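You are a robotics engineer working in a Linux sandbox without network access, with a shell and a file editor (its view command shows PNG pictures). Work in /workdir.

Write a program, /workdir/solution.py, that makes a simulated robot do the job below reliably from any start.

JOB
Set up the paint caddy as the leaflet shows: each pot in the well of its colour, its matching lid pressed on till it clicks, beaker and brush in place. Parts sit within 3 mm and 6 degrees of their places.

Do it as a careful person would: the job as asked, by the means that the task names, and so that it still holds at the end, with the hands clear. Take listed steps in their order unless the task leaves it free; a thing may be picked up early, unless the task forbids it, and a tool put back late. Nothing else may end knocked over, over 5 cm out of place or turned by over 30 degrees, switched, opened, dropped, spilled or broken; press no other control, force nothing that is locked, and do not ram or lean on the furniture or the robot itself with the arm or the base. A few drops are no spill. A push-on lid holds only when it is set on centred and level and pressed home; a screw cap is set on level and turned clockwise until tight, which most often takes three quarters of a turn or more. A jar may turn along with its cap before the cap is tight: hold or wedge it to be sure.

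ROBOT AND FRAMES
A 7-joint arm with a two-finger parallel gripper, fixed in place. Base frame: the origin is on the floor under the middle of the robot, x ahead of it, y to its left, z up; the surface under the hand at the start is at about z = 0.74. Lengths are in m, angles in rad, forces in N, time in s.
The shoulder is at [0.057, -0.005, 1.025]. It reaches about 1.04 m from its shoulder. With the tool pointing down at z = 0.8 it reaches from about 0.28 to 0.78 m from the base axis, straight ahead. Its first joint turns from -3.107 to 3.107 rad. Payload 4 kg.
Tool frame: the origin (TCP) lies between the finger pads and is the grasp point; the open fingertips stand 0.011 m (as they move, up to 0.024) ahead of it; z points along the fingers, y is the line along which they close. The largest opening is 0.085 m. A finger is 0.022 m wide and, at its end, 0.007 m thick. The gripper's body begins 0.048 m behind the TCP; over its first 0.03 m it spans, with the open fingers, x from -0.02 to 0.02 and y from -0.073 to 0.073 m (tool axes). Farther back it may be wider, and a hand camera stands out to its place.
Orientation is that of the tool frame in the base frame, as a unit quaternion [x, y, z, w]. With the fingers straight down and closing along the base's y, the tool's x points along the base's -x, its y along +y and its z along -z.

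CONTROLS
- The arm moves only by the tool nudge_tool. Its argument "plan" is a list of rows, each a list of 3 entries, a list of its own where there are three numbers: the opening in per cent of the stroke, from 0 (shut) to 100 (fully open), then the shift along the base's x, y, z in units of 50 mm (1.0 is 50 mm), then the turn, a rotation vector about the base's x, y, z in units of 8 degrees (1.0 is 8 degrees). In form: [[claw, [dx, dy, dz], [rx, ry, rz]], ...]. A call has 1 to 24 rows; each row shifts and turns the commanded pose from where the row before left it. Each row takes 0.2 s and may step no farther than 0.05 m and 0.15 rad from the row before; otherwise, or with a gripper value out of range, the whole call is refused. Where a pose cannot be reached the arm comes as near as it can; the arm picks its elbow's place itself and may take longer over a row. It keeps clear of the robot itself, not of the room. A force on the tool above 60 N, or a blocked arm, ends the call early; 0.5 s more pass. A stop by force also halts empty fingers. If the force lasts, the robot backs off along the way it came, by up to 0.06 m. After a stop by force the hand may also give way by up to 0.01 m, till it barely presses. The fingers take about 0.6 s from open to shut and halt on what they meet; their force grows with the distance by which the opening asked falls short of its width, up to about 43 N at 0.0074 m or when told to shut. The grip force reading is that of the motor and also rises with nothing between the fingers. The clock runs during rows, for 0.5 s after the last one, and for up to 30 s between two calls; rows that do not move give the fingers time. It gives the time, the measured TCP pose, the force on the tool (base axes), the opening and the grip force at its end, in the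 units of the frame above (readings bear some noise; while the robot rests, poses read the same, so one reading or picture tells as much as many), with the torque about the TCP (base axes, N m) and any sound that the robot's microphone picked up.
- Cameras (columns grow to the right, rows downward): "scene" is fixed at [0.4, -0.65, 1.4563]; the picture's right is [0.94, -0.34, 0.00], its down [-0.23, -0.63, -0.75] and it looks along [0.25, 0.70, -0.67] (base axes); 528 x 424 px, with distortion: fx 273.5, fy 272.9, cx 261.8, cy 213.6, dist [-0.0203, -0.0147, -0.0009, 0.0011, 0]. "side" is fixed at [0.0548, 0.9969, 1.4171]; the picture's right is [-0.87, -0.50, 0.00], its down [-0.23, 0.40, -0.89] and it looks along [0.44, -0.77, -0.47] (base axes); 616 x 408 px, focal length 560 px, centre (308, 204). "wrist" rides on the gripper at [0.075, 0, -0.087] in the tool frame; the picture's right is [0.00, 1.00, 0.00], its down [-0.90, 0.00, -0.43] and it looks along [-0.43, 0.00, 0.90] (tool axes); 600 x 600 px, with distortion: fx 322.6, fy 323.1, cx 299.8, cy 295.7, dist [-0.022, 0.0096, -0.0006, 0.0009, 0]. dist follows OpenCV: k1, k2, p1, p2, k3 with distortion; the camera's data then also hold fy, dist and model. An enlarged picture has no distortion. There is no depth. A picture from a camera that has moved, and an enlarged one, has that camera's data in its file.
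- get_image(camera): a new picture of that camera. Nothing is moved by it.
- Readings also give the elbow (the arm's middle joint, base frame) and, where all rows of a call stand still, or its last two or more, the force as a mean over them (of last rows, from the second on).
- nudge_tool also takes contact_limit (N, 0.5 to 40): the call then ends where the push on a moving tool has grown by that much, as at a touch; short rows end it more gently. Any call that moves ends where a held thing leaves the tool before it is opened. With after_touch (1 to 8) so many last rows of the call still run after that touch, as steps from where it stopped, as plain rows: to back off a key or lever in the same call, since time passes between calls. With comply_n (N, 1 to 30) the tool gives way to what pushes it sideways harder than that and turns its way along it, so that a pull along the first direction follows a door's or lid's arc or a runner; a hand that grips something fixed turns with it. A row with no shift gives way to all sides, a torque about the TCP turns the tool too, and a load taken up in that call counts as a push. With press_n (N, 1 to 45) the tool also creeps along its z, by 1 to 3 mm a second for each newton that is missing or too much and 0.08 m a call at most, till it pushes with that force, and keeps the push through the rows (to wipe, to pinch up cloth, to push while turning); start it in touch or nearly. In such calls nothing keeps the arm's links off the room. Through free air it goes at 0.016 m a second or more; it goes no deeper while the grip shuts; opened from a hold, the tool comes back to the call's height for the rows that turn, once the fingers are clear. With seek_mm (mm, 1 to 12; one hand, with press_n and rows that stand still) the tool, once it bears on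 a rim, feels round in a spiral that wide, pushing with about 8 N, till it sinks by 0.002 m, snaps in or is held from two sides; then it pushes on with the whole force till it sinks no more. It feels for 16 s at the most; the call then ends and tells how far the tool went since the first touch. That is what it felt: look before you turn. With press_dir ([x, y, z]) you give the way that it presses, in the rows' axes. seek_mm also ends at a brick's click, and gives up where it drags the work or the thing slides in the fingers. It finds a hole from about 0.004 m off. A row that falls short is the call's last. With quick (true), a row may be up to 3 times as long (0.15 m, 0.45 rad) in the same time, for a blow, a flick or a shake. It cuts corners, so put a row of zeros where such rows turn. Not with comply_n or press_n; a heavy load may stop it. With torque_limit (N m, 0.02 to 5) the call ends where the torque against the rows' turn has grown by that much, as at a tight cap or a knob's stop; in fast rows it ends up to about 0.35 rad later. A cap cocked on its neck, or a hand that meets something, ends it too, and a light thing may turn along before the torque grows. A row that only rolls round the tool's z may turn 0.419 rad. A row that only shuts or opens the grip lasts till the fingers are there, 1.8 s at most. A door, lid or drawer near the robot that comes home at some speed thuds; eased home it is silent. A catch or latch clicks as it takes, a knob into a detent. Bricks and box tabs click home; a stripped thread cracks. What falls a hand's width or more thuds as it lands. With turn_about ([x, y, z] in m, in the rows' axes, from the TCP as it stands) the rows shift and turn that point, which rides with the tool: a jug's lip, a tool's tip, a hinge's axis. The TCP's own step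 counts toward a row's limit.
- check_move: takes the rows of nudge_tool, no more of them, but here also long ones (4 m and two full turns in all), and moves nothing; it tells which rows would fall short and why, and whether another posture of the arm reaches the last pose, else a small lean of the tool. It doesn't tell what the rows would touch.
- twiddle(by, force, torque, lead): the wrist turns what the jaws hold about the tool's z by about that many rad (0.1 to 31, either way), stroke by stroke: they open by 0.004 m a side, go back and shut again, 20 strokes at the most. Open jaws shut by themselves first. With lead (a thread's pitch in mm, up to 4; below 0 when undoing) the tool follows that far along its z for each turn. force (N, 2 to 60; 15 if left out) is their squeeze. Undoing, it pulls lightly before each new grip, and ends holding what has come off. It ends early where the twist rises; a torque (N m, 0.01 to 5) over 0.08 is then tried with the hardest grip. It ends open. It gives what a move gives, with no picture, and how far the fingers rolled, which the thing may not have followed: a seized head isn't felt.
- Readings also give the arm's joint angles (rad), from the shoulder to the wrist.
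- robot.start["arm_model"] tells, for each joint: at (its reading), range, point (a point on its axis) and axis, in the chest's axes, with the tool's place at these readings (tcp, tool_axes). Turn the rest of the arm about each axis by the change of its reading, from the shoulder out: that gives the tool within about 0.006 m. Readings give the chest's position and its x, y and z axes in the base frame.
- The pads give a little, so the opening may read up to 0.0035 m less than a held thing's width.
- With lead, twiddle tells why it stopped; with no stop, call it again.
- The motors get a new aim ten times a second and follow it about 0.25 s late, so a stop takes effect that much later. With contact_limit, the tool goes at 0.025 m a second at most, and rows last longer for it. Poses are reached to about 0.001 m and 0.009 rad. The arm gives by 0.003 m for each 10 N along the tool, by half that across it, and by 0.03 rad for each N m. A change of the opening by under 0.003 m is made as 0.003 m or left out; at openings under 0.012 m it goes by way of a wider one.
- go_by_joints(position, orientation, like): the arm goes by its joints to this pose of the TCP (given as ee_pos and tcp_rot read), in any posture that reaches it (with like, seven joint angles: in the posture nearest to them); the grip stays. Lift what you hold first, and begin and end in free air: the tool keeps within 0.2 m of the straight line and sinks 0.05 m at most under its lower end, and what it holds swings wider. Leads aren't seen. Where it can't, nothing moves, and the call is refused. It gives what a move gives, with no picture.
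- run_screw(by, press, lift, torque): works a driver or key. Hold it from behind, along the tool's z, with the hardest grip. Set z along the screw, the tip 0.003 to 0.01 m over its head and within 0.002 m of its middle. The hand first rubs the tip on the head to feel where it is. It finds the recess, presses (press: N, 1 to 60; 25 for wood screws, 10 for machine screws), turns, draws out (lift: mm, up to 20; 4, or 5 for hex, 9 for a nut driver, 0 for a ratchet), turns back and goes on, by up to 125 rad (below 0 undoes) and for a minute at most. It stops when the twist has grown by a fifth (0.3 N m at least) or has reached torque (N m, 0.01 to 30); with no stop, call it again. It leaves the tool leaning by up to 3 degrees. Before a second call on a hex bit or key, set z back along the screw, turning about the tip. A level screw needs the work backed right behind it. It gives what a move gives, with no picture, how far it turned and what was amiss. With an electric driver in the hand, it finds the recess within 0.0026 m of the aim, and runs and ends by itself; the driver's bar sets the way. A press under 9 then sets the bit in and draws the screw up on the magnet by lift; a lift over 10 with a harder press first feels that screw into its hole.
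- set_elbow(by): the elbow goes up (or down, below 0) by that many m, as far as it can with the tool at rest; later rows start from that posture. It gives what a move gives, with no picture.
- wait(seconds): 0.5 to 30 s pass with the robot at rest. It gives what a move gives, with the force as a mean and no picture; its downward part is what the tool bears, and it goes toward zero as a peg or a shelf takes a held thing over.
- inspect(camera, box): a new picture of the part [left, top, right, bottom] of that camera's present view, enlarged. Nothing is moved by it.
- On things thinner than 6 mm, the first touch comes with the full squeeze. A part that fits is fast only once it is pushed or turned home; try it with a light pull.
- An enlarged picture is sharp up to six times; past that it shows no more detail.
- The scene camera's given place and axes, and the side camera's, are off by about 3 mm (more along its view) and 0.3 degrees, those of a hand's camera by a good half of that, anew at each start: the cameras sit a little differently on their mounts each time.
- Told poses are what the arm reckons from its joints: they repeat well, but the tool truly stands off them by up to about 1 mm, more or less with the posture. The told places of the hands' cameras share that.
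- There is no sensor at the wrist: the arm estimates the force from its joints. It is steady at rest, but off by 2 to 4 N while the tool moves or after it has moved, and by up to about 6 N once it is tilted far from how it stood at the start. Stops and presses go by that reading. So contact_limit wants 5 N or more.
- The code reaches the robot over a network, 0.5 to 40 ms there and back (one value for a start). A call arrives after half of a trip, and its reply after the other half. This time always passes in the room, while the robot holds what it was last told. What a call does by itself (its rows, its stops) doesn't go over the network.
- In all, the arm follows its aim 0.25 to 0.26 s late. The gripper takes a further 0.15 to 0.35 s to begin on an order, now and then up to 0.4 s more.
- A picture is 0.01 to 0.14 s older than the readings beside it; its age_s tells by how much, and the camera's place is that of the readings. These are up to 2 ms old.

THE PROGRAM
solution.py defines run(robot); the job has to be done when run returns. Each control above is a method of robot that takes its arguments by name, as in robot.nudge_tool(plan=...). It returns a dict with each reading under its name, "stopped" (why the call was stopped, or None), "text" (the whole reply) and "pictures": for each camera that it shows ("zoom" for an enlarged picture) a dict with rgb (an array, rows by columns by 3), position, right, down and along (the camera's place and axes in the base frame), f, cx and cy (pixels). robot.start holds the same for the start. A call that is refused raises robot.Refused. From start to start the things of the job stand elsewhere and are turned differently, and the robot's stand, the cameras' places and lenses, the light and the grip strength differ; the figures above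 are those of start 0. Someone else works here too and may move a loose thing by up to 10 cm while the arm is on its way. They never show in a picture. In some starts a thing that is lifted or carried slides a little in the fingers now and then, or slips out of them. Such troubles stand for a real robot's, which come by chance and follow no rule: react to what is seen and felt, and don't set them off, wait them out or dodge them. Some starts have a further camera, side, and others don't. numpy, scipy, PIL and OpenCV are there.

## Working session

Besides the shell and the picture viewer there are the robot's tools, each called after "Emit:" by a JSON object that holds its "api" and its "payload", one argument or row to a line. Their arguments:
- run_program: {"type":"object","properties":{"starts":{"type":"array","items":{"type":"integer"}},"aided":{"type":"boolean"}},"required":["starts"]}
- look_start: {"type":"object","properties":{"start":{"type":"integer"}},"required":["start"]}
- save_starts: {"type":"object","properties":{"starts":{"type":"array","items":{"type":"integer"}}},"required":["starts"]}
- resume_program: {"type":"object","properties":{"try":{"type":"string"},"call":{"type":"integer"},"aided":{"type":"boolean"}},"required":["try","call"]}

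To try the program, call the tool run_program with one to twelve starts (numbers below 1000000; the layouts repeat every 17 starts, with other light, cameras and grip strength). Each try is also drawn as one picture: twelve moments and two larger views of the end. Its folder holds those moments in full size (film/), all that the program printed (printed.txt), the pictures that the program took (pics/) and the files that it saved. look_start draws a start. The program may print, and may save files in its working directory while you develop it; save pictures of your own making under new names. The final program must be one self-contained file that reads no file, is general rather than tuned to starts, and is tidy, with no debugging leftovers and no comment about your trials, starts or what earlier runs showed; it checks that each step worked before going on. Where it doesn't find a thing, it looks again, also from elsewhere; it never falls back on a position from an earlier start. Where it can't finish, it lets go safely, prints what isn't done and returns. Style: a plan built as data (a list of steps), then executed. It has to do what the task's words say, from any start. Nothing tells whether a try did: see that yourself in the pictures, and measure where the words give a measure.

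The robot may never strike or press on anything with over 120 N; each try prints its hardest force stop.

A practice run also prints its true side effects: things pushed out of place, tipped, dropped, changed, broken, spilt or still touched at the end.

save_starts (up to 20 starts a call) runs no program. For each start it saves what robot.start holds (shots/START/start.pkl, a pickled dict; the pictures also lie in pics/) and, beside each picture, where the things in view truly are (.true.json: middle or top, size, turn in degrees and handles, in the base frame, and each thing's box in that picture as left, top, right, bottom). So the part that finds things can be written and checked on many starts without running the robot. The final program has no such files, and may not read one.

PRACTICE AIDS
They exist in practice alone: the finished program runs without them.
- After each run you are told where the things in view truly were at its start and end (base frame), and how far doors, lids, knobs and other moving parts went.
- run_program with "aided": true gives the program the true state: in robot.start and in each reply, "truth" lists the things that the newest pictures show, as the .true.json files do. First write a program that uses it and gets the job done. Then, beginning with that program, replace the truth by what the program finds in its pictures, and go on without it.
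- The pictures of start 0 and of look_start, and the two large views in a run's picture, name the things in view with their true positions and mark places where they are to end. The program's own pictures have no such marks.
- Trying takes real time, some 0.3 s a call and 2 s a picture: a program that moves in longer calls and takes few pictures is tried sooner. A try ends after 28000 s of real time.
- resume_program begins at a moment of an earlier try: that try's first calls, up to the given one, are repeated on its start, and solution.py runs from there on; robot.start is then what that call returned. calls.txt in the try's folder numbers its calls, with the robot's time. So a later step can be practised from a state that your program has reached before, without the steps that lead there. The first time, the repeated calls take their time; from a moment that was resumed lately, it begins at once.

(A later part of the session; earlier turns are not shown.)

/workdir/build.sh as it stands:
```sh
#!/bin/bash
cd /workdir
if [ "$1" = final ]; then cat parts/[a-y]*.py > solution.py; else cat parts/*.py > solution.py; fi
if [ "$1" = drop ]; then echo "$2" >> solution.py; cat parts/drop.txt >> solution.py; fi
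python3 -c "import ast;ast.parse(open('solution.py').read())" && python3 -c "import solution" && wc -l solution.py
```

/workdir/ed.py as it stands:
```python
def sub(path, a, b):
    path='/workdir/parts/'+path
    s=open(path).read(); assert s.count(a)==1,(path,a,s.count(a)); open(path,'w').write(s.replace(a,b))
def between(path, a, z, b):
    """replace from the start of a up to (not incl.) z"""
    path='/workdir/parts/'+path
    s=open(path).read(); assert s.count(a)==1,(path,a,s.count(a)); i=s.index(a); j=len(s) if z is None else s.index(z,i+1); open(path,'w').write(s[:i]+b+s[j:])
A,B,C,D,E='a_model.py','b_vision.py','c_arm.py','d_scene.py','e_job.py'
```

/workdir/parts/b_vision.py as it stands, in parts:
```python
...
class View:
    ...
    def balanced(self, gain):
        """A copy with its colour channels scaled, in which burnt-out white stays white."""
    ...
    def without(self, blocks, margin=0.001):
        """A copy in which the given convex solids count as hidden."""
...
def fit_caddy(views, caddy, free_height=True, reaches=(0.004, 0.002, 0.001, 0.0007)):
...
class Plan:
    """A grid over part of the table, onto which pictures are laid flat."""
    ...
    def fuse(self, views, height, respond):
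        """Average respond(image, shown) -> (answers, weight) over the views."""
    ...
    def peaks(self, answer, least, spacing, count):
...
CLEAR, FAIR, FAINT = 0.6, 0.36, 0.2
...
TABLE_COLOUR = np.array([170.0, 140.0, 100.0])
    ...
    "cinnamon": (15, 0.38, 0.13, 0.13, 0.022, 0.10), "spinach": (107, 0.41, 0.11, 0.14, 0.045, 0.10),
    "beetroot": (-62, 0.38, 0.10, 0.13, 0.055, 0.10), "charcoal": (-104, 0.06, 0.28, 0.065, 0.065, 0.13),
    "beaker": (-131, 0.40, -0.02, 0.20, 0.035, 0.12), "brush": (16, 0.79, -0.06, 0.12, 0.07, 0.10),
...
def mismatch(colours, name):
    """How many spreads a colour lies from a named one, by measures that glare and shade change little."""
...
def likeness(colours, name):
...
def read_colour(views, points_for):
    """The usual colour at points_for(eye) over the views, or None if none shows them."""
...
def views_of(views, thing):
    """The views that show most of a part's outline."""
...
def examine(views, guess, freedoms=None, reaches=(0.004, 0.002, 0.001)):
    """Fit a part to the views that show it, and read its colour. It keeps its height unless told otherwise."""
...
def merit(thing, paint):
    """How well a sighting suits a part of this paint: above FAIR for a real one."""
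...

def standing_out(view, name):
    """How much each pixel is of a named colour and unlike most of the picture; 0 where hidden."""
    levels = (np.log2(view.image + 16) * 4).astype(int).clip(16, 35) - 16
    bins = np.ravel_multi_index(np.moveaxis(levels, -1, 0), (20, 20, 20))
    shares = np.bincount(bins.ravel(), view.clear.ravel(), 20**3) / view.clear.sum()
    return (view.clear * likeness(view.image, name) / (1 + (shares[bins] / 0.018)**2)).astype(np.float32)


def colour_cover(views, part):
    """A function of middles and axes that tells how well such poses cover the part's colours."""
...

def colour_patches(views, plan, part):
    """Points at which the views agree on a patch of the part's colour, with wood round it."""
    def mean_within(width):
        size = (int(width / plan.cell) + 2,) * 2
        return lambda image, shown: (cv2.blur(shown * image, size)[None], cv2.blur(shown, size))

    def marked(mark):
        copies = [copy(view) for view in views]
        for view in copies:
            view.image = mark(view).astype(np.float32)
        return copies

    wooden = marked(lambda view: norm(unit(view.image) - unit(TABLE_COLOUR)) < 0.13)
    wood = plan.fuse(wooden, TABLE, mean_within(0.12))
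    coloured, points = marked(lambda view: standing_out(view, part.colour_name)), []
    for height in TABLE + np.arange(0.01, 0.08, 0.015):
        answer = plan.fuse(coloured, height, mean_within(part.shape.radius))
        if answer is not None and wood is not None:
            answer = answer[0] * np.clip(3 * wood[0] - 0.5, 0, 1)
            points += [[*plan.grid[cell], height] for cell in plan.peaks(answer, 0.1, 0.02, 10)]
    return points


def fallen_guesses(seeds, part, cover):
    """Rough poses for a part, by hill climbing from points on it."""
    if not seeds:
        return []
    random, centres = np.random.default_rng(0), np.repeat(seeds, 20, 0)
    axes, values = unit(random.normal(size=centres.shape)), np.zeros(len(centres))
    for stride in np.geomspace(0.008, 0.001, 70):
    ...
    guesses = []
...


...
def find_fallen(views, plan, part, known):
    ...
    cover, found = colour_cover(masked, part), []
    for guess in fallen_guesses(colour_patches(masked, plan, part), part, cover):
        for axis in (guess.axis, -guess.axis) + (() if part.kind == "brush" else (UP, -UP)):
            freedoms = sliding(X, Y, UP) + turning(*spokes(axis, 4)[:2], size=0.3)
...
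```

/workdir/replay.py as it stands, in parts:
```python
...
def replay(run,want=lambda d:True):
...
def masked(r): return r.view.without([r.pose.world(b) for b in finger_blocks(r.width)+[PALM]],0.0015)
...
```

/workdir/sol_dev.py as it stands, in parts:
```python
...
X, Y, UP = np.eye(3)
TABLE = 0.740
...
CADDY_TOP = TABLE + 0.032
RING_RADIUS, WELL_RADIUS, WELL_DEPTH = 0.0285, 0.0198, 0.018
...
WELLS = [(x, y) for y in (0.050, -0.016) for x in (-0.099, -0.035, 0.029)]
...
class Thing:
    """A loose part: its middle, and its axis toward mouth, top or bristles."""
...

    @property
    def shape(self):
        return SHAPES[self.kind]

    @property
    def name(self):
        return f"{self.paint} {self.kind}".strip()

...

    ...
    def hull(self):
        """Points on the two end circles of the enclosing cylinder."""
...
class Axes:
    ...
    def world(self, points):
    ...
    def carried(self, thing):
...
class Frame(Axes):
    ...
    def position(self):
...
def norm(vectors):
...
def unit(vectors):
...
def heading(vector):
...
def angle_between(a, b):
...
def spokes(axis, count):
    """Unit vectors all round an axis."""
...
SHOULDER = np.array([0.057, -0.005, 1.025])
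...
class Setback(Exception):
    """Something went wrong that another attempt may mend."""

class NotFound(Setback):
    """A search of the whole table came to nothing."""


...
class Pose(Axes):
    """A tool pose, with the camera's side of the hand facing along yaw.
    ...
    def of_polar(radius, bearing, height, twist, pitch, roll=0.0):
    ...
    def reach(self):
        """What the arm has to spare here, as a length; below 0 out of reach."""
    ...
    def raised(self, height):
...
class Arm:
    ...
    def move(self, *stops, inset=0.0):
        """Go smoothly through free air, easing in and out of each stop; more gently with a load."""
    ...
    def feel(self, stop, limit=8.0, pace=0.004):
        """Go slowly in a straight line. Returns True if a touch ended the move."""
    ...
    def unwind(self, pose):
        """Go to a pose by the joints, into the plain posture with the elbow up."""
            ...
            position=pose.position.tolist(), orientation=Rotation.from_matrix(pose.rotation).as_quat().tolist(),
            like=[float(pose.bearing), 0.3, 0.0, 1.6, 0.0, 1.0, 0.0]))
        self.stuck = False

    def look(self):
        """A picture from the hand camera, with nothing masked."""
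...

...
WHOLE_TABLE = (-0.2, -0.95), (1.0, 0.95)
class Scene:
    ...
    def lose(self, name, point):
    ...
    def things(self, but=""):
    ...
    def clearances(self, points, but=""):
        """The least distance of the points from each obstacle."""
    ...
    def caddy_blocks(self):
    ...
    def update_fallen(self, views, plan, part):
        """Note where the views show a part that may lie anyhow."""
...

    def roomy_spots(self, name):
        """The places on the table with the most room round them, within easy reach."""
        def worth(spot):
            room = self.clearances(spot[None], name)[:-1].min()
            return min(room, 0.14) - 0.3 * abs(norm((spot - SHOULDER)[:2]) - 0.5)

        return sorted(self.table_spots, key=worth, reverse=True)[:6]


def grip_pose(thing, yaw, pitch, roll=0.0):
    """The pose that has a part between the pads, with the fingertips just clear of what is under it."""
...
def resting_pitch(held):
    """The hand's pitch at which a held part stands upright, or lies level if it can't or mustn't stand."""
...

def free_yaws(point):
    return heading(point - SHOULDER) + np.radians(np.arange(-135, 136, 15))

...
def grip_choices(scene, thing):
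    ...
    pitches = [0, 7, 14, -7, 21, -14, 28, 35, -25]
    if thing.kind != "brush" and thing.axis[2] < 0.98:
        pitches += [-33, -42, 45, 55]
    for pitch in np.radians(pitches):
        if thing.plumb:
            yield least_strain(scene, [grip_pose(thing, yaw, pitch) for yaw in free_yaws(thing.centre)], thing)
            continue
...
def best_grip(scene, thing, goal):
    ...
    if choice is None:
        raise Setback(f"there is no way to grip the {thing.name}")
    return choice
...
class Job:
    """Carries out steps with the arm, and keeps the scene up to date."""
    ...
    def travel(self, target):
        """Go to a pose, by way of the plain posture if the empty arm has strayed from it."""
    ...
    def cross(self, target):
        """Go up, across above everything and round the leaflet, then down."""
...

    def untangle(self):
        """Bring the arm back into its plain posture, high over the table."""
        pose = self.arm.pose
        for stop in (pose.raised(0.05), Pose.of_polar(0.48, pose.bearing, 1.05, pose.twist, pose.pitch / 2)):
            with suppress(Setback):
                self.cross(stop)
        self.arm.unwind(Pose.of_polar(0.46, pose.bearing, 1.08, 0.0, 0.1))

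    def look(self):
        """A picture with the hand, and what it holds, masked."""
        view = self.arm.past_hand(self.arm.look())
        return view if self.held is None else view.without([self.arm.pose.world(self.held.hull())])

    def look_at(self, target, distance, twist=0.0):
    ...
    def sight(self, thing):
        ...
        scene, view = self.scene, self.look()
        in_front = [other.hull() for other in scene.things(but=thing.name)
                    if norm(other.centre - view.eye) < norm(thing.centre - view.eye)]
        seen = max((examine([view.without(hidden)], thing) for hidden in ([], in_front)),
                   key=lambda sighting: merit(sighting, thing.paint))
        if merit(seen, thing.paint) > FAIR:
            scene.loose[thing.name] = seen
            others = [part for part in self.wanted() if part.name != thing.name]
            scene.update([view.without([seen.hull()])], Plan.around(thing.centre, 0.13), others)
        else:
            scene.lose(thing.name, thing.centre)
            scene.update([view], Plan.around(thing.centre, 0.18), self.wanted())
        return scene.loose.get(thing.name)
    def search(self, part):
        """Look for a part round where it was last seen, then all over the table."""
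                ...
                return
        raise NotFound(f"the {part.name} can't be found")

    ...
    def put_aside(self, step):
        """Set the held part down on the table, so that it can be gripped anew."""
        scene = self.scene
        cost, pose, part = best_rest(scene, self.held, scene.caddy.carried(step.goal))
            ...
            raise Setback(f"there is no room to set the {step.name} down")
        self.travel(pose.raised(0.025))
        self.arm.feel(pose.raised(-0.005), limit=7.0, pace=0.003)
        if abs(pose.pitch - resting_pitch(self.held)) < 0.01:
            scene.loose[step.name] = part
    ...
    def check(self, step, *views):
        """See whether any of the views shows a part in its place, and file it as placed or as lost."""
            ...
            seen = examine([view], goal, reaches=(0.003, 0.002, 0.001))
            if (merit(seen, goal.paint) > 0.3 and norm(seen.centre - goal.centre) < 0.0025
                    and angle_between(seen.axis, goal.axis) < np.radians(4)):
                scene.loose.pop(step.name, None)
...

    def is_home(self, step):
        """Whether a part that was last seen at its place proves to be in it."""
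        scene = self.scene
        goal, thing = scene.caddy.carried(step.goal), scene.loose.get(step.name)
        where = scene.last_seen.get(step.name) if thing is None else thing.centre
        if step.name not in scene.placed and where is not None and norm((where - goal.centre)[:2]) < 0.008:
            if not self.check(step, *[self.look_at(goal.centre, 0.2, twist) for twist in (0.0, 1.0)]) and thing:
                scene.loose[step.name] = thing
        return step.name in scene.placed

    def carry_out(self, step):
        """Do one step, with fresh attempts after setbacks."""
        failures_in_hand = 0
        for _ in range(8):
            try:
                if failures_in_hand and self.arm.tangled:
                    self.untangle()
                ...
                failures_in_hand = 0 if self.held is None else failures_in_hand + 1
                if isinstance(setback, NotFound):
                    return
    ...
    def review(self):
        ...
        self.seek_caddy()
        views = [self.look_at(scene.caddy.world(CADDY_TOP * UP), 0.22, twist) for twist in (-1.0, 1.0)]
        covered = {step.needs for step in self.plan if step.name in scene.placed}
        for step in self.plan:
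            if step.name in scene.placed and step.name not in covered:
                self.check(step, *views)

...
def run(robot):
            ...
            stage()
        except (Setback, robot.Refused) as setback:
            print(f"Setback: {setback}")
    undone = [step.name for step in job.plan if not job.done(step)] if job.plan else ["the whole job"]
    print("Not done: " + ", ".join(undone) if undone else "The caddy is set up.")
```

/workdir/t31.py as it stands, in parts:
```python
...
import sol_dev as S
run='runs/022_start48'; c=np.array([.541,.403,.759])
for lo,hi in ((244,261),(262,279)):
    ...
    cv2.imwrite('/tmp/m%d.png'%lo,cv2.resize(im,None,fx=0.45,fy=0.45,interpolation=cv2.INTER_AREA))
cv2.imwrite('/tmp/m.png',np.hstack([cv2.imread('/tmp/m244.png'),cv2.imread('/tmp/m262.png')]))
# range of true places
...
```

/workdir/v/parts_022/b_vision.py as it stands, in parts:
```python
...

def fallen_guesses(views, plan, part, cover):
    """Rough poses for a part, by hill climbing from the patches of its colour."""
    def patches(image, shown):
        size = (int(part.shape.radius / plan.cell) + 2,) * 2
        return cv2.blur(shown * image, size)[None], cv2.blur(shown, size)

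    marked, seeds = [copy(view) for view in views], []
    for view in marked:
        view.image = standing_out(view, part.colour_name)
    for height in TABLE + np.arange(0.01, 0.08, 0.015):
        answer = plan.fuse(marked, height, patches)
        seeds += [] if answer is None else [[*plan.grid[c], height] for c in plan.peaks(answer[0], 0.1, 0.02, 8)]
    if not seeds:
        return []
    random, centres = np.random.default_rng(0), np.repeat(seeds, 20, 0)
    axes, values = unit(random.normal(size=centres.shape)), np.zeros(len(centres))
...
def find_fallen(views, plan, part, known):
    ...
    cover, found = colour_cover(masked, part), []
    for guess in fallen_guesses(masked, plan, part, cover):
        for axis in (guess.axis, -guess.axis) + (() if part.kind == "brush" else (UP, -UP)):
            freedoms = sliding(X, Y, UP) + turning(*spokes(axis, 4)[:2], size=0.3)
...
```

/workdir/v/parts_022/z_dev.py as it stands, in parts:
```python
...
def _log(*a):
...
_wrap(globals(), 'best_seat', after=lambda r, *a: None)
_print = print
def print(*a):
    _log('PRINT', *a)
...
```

```bash
cd /workdir; export OMP_NUM_THREADS=1; cat > t32.py <<'EOF'
from replay import *
run='runs/022_start48'; c=np.array([.5401,.4023,.759])
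for lo,hi in ((244,261),):
    rs=list(replay(run,lambda d:lo<=d['n']<=hi).values()); vs=[masked(r).balanced(r.gain) for r in rs]; sc=rs[-1].scene
    part=Thing('pot',np.zeros(3),paint='charcoal'); plan=Plan(*WHOLE_TABLE)
    known=[u for u in sc.things() if merit(examine(vs,u),u.paint)>CLEAR]
    m=[v.without([u.hull() for u in known],0.0005) for v in vs]; cov=colour_cover(m,part)
    G=fallen_guesses(colour_patches(m,plan,part),part,cov)
    for g in G: print(np.round(1000*g.centre),np.round(g.axis,2),round(float(cov(g.centre[None],g.axis[None])[0]),2))
    t=Thing('pot',c,np.array([-0.9592, -0.2826,  0.    ]),'charcoal'); e=examine(vs,t); print(e,merit(e,'charcoal'),cov(t.centre[None],t.axis[None]),len(views_of(vs,t)))
EOF
python3 t32.py
```

```text
[117.  39. 766.] [-0.85 -0.38  0.37] 0.6
[134.  25. 775.] [-0.56 -0.29  0.78] 0.58
[136. -10. 770.] [-0.74  0.1   0.67] 0.58
[130.  14. 770.] [-0.5   0.25  0.83] 0.57
[145.  24. 782.] [-0.81 -0.22  0.54] 0.56
[140.  30. 781.] [-0.96 -0.07  0.27] 0.56
[136. -47. 783.] [-0.7   0.44  0.56] 0.56
[139. -16. 774.] [-0.36 -0.43  0.83] 0.55
[143. -68. 797.] [-0.44  0.48  0.76] 0.55
[148. -45. 790.] [-0.79  0.13  0.59] 0.54
[127. -68. 786.] [-0.55  0.78  0.3 ] 0.54
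[147.  28. 784.] [-0.46 -0.66  0.6 ] 0.54
[161. -26. 795.] [-0.52  0.13  0.84] 0.54
[163. -32. 799.] [-0.76  0.51  0.4 ] 0.53
[118.  44. 769.] [0.41 0.17 0.9 ] 0.53
[165.  25. 801.] [-0.57 -0.3   0.77] 0.53
[171. -22. 803.] [-0.79 -0.05  0.61] 0.52
[191.  27. 826.] [-0.74  0.05  0.67] 0.52
[163. -78. 817.] [-0.52  0.82  0.26] 0.52
[167.   7. 801.] [-0.63  0.54  0.56] 0.51
[170. -19. 802.] [-0.84 -0.33  0.44] 0.51
[190.  23. 820.] [-0.81 -0.33  0.48] 0.51
[150. -79. 807.] [0.1  0.08 0.99] 0.51
[158.  44. 799.] [-0.3   0.04  0.95] 0.51
Thing(kind='pot', centre=array([0.5402, 0.4028, 0.759 ]), axis=array([-0.9639, -0.2661,  0.    ]), paint='charcoal', score=np.float32(0.6144161), colour=array([97.6035, 95.5378, 97.2278], dtype=float32)) 0.5875856528934276 [0.3432] 3
```

```bash
cd /workdir; export OMP_NUM_THREADS=1; cat > e1.py <<'EOF'
from ed import *
between(B,'def colour_patches(views, plan, part):','    random, centres = ','''def fallen_guesses(views, plan, part, cover):
    """Rough poses for a part, by hill climbing from the patches of its colour."""
    def patches(image, shown):
        size = (int(part.shape.radius / plan.cell) + 2,) * 2
        return cv2.blur(shown * image, size)[None], cv2.blur(shown, size)

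    marked, seeds = [copy(view) for view in views], []
    for view in marked:
        view.image = standing_out(view, part.colour_name)
    for height in TABLE + np.arange(0.01, 0.08, 0.015):
        answer = plan.fuse(marked, height, patches)
        seeds += [] if answer is None else [[*plan.grid[c], height] for c in plan.peaks(answer[0], 0.1, 0.02, 8)]
    if not seeds:
        return []
''')
sub(B,'fallen_guesses(colour_patches(masked, plan, part), part, cover):\n        for axis','fallen_guesses(masked, plan, part, cover):\n        for axis')
between(B,'def standing_out(view, name):','    levels = ','''def over_table(view):
    """1 for the pixels within the table's outline, else 0."""
    wood = (norm(unit(view.image) - unit(TABLE_COLOUR)) < 0.13).astype(np.uint8)
    wood = cv2.morphologyEx(wood, cv2.MORPH_CLOSE, np.ones((7, 7)))
    region = np.zeros(wood.shape, np.float32)
    for contour in cv2.findContours(wood, cv2.RETR_EXTERNAL, cv2.CHAIN_APPROX_SIMPLE)[0]:
        if cv2.contourArea(contour) > 0.01 * wood.size:
            cv2.fillConvexPoly(region, cv2.convexHull(contour), 1)
    return region


def standing_out(view, name):
    """How much each pixel is of a named colour and unlike most of the picture; 0 where hidden or off the table."""
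''')
sub(B,'''    return (view.clear * likeness(view.image, name) / (1 + (shares[bins] / 0.018)**2)).astype(np.float32)''',
'''    rarity = 1 / (1 + (shares[bins] / 0.018)**2)
    return (view.clear * over_table(view) * likeness(view.image, name) * rarity).astype(np.float32)''')
EOF
PYTHONPATH=. python3 e1.py; python3 t22.py > /tmp/after.txt; cat > cmp.py <<'EOF'
a=open('/tmp/before.txt').read().strip().split(' | '); b=open('/tmp/after.txt').read().strip().split(' | ')
import re
bad=lambda s:'MISS' in s or int(re.search(r'(\d+)mm',s).group(1))>4 or int(re.search(r'(\d+)°',s).group(1))>15
print(sum(map(bad,a)),sum(map(bad,b)))
for k,(x,y) in enumerate(zip(a,b)):
    if bad(x) != bad(y): print(k,x,'->',y)
EOF
python3 cmp.py
cat > t32.py <<'EOF'
from replay import *
run='runs/022_start48'
for lo,hi in ((244,261),(262,279)):
    rs=list(replay(run,lambda d:lo<=d['n']<=hi).values()); vs=[masked(r).balanced(r.gain) for r in rs]; sc=rs[-1].scene
    part=Thing('pot',np.zeros(3),paint='charcoal'); t0=time.time(); sc.update_fallen(vs,Plan(*WHOLE_TABLE),part); print(sc.loose.get(part.name),time.time()-t0)
ims=[]
for run in sorted(glob.glob('runs/018*')+glob.glob('runs/021*')):
    rs=list(replay(run,lambda d:d['caller'][-1:]==['sight'] and d['n']<40).values()); g=rs[0].gain
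    fan=list(replay(run,lambda d:d['caller'][-1:]==['survey']).values())
    for r in (fan[0],fan[3]):
        v=masked(r).balanced(g); im=v.image[:,:,::-1]*(0.35+0.65*over_table(v))[...,None]; ims.append(cv2.resize(im.astype(np.uint8),(200,200),interpolation=cv2.INTER_AREA))
while len(ims)%7: ims.append(np.zeros_like(ims[0]))
cv2.imwrite('/tmp/m.png',np.vstack([np.hstack(ims[k:k+7]) for k in range(0,len(ims),7)]))
EOF
python3 t32.py
```

```text
9 10
47 beetp 0mm 0° m0.42 c0.40 -> beetp 0mm 180° m0.35 c0.34
Thing(kind='pot', centre=array([0.5402, 0.4028, 0.759 ]), axis=array([-0.9639, -0.2663,  0.    ]), paint='charcoal', score=np.float32(0.6147305), colour=array([97.668 , 95.481 , 97.2278], dtype=float32)) 10.227314472198486
Thing(kind='pot', centre=array([0.5401, 0.4023, 0.759 ]), axis=array([-0.959 , -0.2833,  0.    ]), paint='charcoal', score=np.float32(0.6029964), colour=array([96.3455, 94.5   , 95.2532], dtype=float32)) 8.689789295196533
```

View /tmp/m.png

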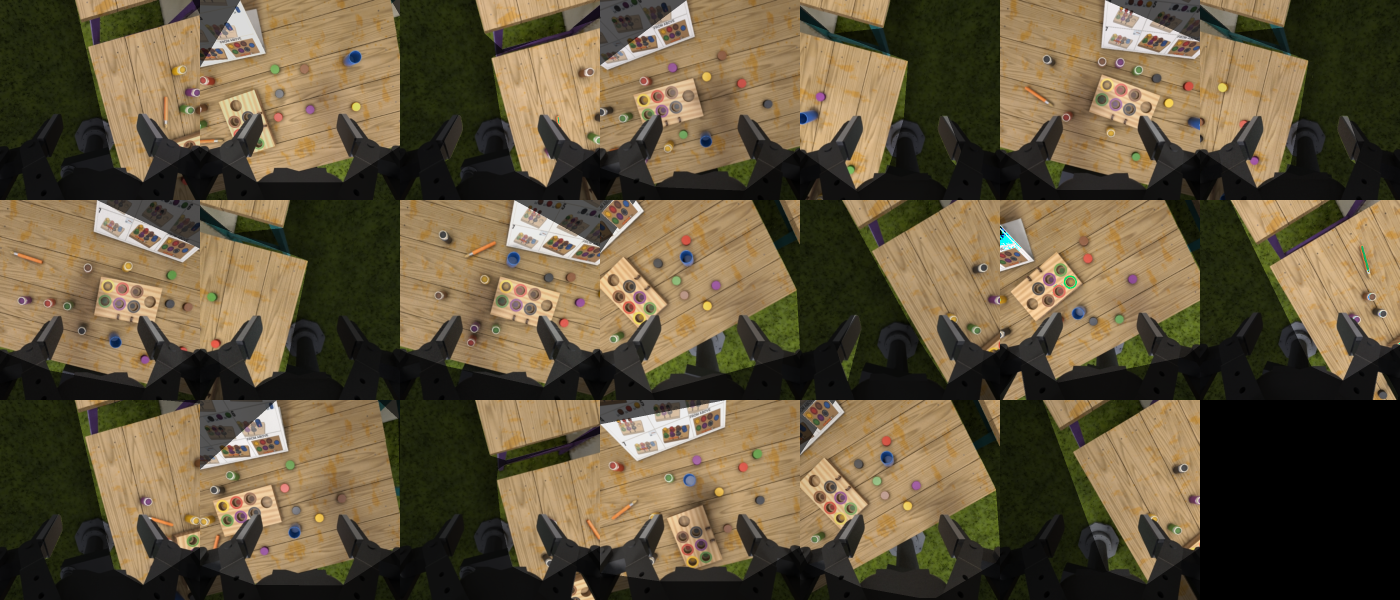

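```bash
cd /workdir; export OMP_NUM_THREADS=1; cat > t33.py <<'EOF'
from replay import *
# merits of checks after placing (true positives), per kind
import collections
M=collections.defaultdict(list)
for run in sorted(glob.glob('runs/018*')+glob.glob('runs/021*')+glob.glob('runs/022*')):
    for n,r in replay(run,lambda d:d['caller'][-1:] in (['place'],['is_home']) and d['step'].endswith('pot')).items():
        t=r.scene.loose.get(r.step)
        sc=r.scene; v=masked(r).balanced(r.gain)
        c=fit_caddy([v.without(sc.caddy_blocks()[1:])],sc.caddy)
        best=None
        for w in WELLS:
            g=c.carried(Thing('pot',np.array([*w,CADDY_TOP-WELL_DEPTH+0.023]),paint=r.step.split()[0]))
            if any(norm(c.carried(p).centre-g.centre)<0.005 for p in sc.placed.values()): continue
            e=examine([v],g,reaches=(0.003,0.002,0.001)); m=merit(e,e.paint)
            rim=read_colour([v],lambda eye:e.centre+0.023*UP+0.0152*spokes(UP,24))
            if m>0.25 and norm(e.centre-g.centre)<0.0025: M[r.caller[-1]].append((round(float(m),2),round(float(mismatch(rim,'white')),1) if rim is not None else None,run[5:8]+run[-2:],n,r.step[:4]))
for k,v in M.items(): print(k,len(v),sorted(v)[:8],'| rim',sorted(v,key=lambda x:-(x[1] or 0))[:6])
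EOF
python3 t33.py
```

```text
place 81 [(0.64, 2.0, '02146', 139, 'cinn'), (0.65, 2.0, '02248', 180, 'spin'), (0.68, 1.7, '01824', 38, 'turm'), (0.68, 2.2, '02260', 38, 'turm'), (0.69, 1.9, '02146', 157, 'spin'), (0.69, 2.1, '02146', 68, 'turm'), (0.7, 2.0, '02244', 287, 'cinn'), (0.71, 1.7, '02146', 244, 'beet')] | rim [(0.71, 2.2, '02244', 75, 'turm'), (0.79, 2.2, '02253', 60, 'turm'), (0.68, 2.2, '02260', 38, 'turm'), (0.72, 2.2, '02260', 78, 'papr'), (0.77, 2.1, '01830', 38, 'turm'), (0.69, 2.1, '02146', 68, 'turm')]
is_home 2 [(0.26, 3.3, '02260', 291, 'char'), (0.3, 3.4, '02260', 293, 'char')] | rim [(0.3, 3.4, '02260', 293, 'char'), (0.26, 3.3, '02260', 291, 'char')]
```

```bash
cd /workdir; export OMP_NUM_THREADS=1; cat > e1.py <<'EOF'
from ed import *
sub(C,'''class NotFound(Setback):
    """A search of the whole table came to nothing."""''','''class DeadEnd(Setback):
    """Another attempt at once would only end the same way."""''')
sub(C,'''            like=[float(pose.bearing), 0.3, 0.0, 1.6, 0.0, 1.0, 0.0]))
        self.stuck = False
''','''            like=[float(pose.bearing), 0.3, 0.0, 1.6, 0.0, 1.0, 0.0]))
''')
between(E,'    def untangle(self):','    def look(self):','''    def untangle(self):
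        """Bring the arm back into its plain posture, high over the table."""
        arm, pose = self.arm, self.arm.pose
        bearing = np.clip(pose.bearing, -1.2, 1.2)
        for stop in (pose.raised(0.05), Pose.of_polar(0.48, bearing, 1.05, pose.twist, pose.pitch / 2)):
            with suppress(Setback):
                self.cross(stop)
        arm.stuck = False
        with suppress(arm.robot.Refused):
            arm.unwind(Pose.of_polar(0.46, bearing, 1.08, 0.0, 0.1))

''')
sub(E,'raise NotFound(','raise DeadEnd(')
sub(E,'isinstance(setback, NotFound)','isinstance(setback, DeadEnd)')
# sight
between(E,'        in_front = [other.hull() for other','        if merit(seen, thing.paint) > FAIR:','''        in_front = [other.hull() for other in scene.things(but=thing.name)
                    if norm(other.centre - view.eye) < norm(thing.centre - view.eye)]
        sightings = [examine([view.without(hidden)], thing)
                     for hidden in ([], in_front, in_front + scene.caddy_blocks()[:1])]
        if thing.tipped:  # Shade falsifies the colour of its upright faces, so a clear outline has to do.
            sightings += [replace(seen, colour=thing.colour) for seen in sightings if seen.score > CLEAR]
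        seen = max(sightings, key=lambda sighting: merit(sighting, thing.paint))
''')
sub(A,'''    @property
    def grip(self):''','''    @property
    def tipped(self):
        """Whether it ought to stand upright and doesn't."""
        return self.kind != "brush" and self.axis[2] < 0.98

    @property
    def grip(self):''')
sub(D,'''    if thing.kind != "brush" and thing.axis[2] < 0.98:
        pitches''','''    if thing.tipped:
        pitches''')
# finer yaws when hemmed in
sub(D,'''def free_yaws(point):
    return heading(point - SHOULDER) + np.radians(np.arange(-135, 136, 15))''','''def free_yaws(point, step=15):
    return heading(point - SHOULDER) + np.radians(np.arange(-135, 136, step))''')
sub(D,'''        pitches += [-33, -42, 45, 55]
''','''        pitches += [-33, -42, 45, 55]
    hemmed_in = scene.clearances(thing.hull(), thing.name)[:-1].min() < 0.015
    yaws = free_yaws(thing.centre, 3 if hemmed_in else 15)
''')
sub(D,'[grip_pose(thing, yaw, pitch) for yaw in free_yaws(thing.centre)], thing)','[grip_pose(thing, yaw, pitch) for yaw in yaws], thing)')
sub(D,'''        raise Setback(f"there is no way to grip the {thing.name}")''','''        scene.lose(thing.name, thing.centre)
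        raise DeadEnd(f"there is no way to grip the {thing.name}")''')
# spots
between(D,'    def roomy_spots(self, name):','        return sorted(','''    def roomy_spots(self, name):
        """The places on the table with the most room round them, within easy reach."""
        missing = [point for other, point in self.last_seen.items()
                   if other not in {name, *self.loose, *self.placed}]

        def worth(spot):
            room = min(*self.clearances(spot[None], name)[:-1], *(norm(spot - point) - 0.03 for point in missing))
            return min(room, 0.14) - 0.3 * abs(norm((spot - SHOULDER)[:2]) - 0.5)

''')
between(E,'        self.travel(pose.raised(0.025))','        if abs(pose.pitch - resting_pitch(self.held)) < 0.01:','''        self.travel(pose.raised(0.06))
        arm.feel(pose.raised(-0.005), limit=7.0, pace=0.004)
        if arm.pose.position[2] > pose.position[2] + 0.011:
            arm.move(pose.raised(0.06))
            scene.table_spots = [spot for spot in scene.table_spots if norm((spot - part.centre)[:2]) > 0.06]
            raise Setback(f"something lies where the {step.name} was to be set down")
''')
sub(E,'''gripped anew."""
        scene = self.scene''','''gripped anew."""
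        arm, scene = self.arm, self.scene''')
sub(E,'''            if (merit(seen, goal.paint) > 0.3 and norm(seen.centre - goal.centre) < 0.0025
                    and angle_between(seen.axis, goal.axis) < np.radians(4)):''','''            close = norm(seen.centre - goal.centre) < 0.0025 and angle_between(seen.axis, goal.axis) < np.radians(4)
            if close and merit(seen, goal.paint) > (0.45 if goal.kind == "pot" else 0.3):''')
sub(E,'''        views = [self.look_at(scene.caddy.world(CADDY_TOP * UP), 0.22, twist) for twist in (-1.0, 1.0)]''','''        views = [self.look_at(scene.caddy.world(CADDY_TOP * UP), 0.25, twist) for twist in (-1.0, 1.0)]''')
sub(E,'''            if step.name in scene.placed and step.name not in covered:
                self.check(step, *views)''','''            if step.name in scene.placed and step.name not in covered and not self.check(step, *views):
                self.is_home(step)''')
between(E,'    def is_home(self, step):','    def carry_out(self, step):','''    def is_home(self, step):
        """Whether a part that was last seen at its place proves to be in it. A lid that has clicked on needs no proof."""
        scene = self.scene
        goal, thing = scene.caddy.carried(step.goal), scene.loose.get(step.name)
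        where = scene.last_seen.get(step.name) if thing is None else thing.centre
        if step.name in scene.placed or where is None or norm((where - goal.centre)[:2]) > 0.008:
            return step.name in scene.placed
        if self.check(step, *[self.look_at(goal.centre, 0.2, twist) for twist in (0.0, 1.0)]):
            return True
        if thing is not None and step.name in self.clicked:
            scene.placed[step.name] = step.goal
        elif thing is not None:
            scene.loose[step.name] = thing
        return step.name in scene.placed

''')
sub(E,'''        """Whether a part that was last seen at its place proves to be in it. A lid that has clicked on needs no proof."""''','''        """Whether a part last seen at its place proves to be in it; a clicked lid that is found there counts."""''')
EOF
PYTHONPATH=. python3 e1.py; ./build.sh; grep -n "NotFound" parts/*; awk 'length>120{print FILENAME": "FNR}' parts/[a-e]*.py
```

```text
1972 solution.py
```

```bash
cd /workdir; export OMP_NUM_THREADS=1; cat > e1.py <<'EOF'
from ed import *
sub(D,'''        scene.lose(thing.name, thing.centre)
        raise DeadEnd(''','''        raise DeadEnd(''')
sub(E,'''        except (Setback, robot.Refused) as setback:
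            print(f"Setback: {setback}")
    undone''','''        except Exception as error:  # Whatever ends the work, the hand must still let go and the rest be told.
            print(f"Stopped: {error}")
    undone''')
sub('z_dev.py','''_print = print
''','''_work = Job.work
def _work2(j):
    try: _work(j)
    except Exception:
        _log(_tb.format_exc()); raise
Job.work = _work2
_print = print
''')
EOF
PYTHONPATH=. python3 e1.py; ./build.sh; cp -r parts v/parts_023
```

```text
1977 solution.py
```

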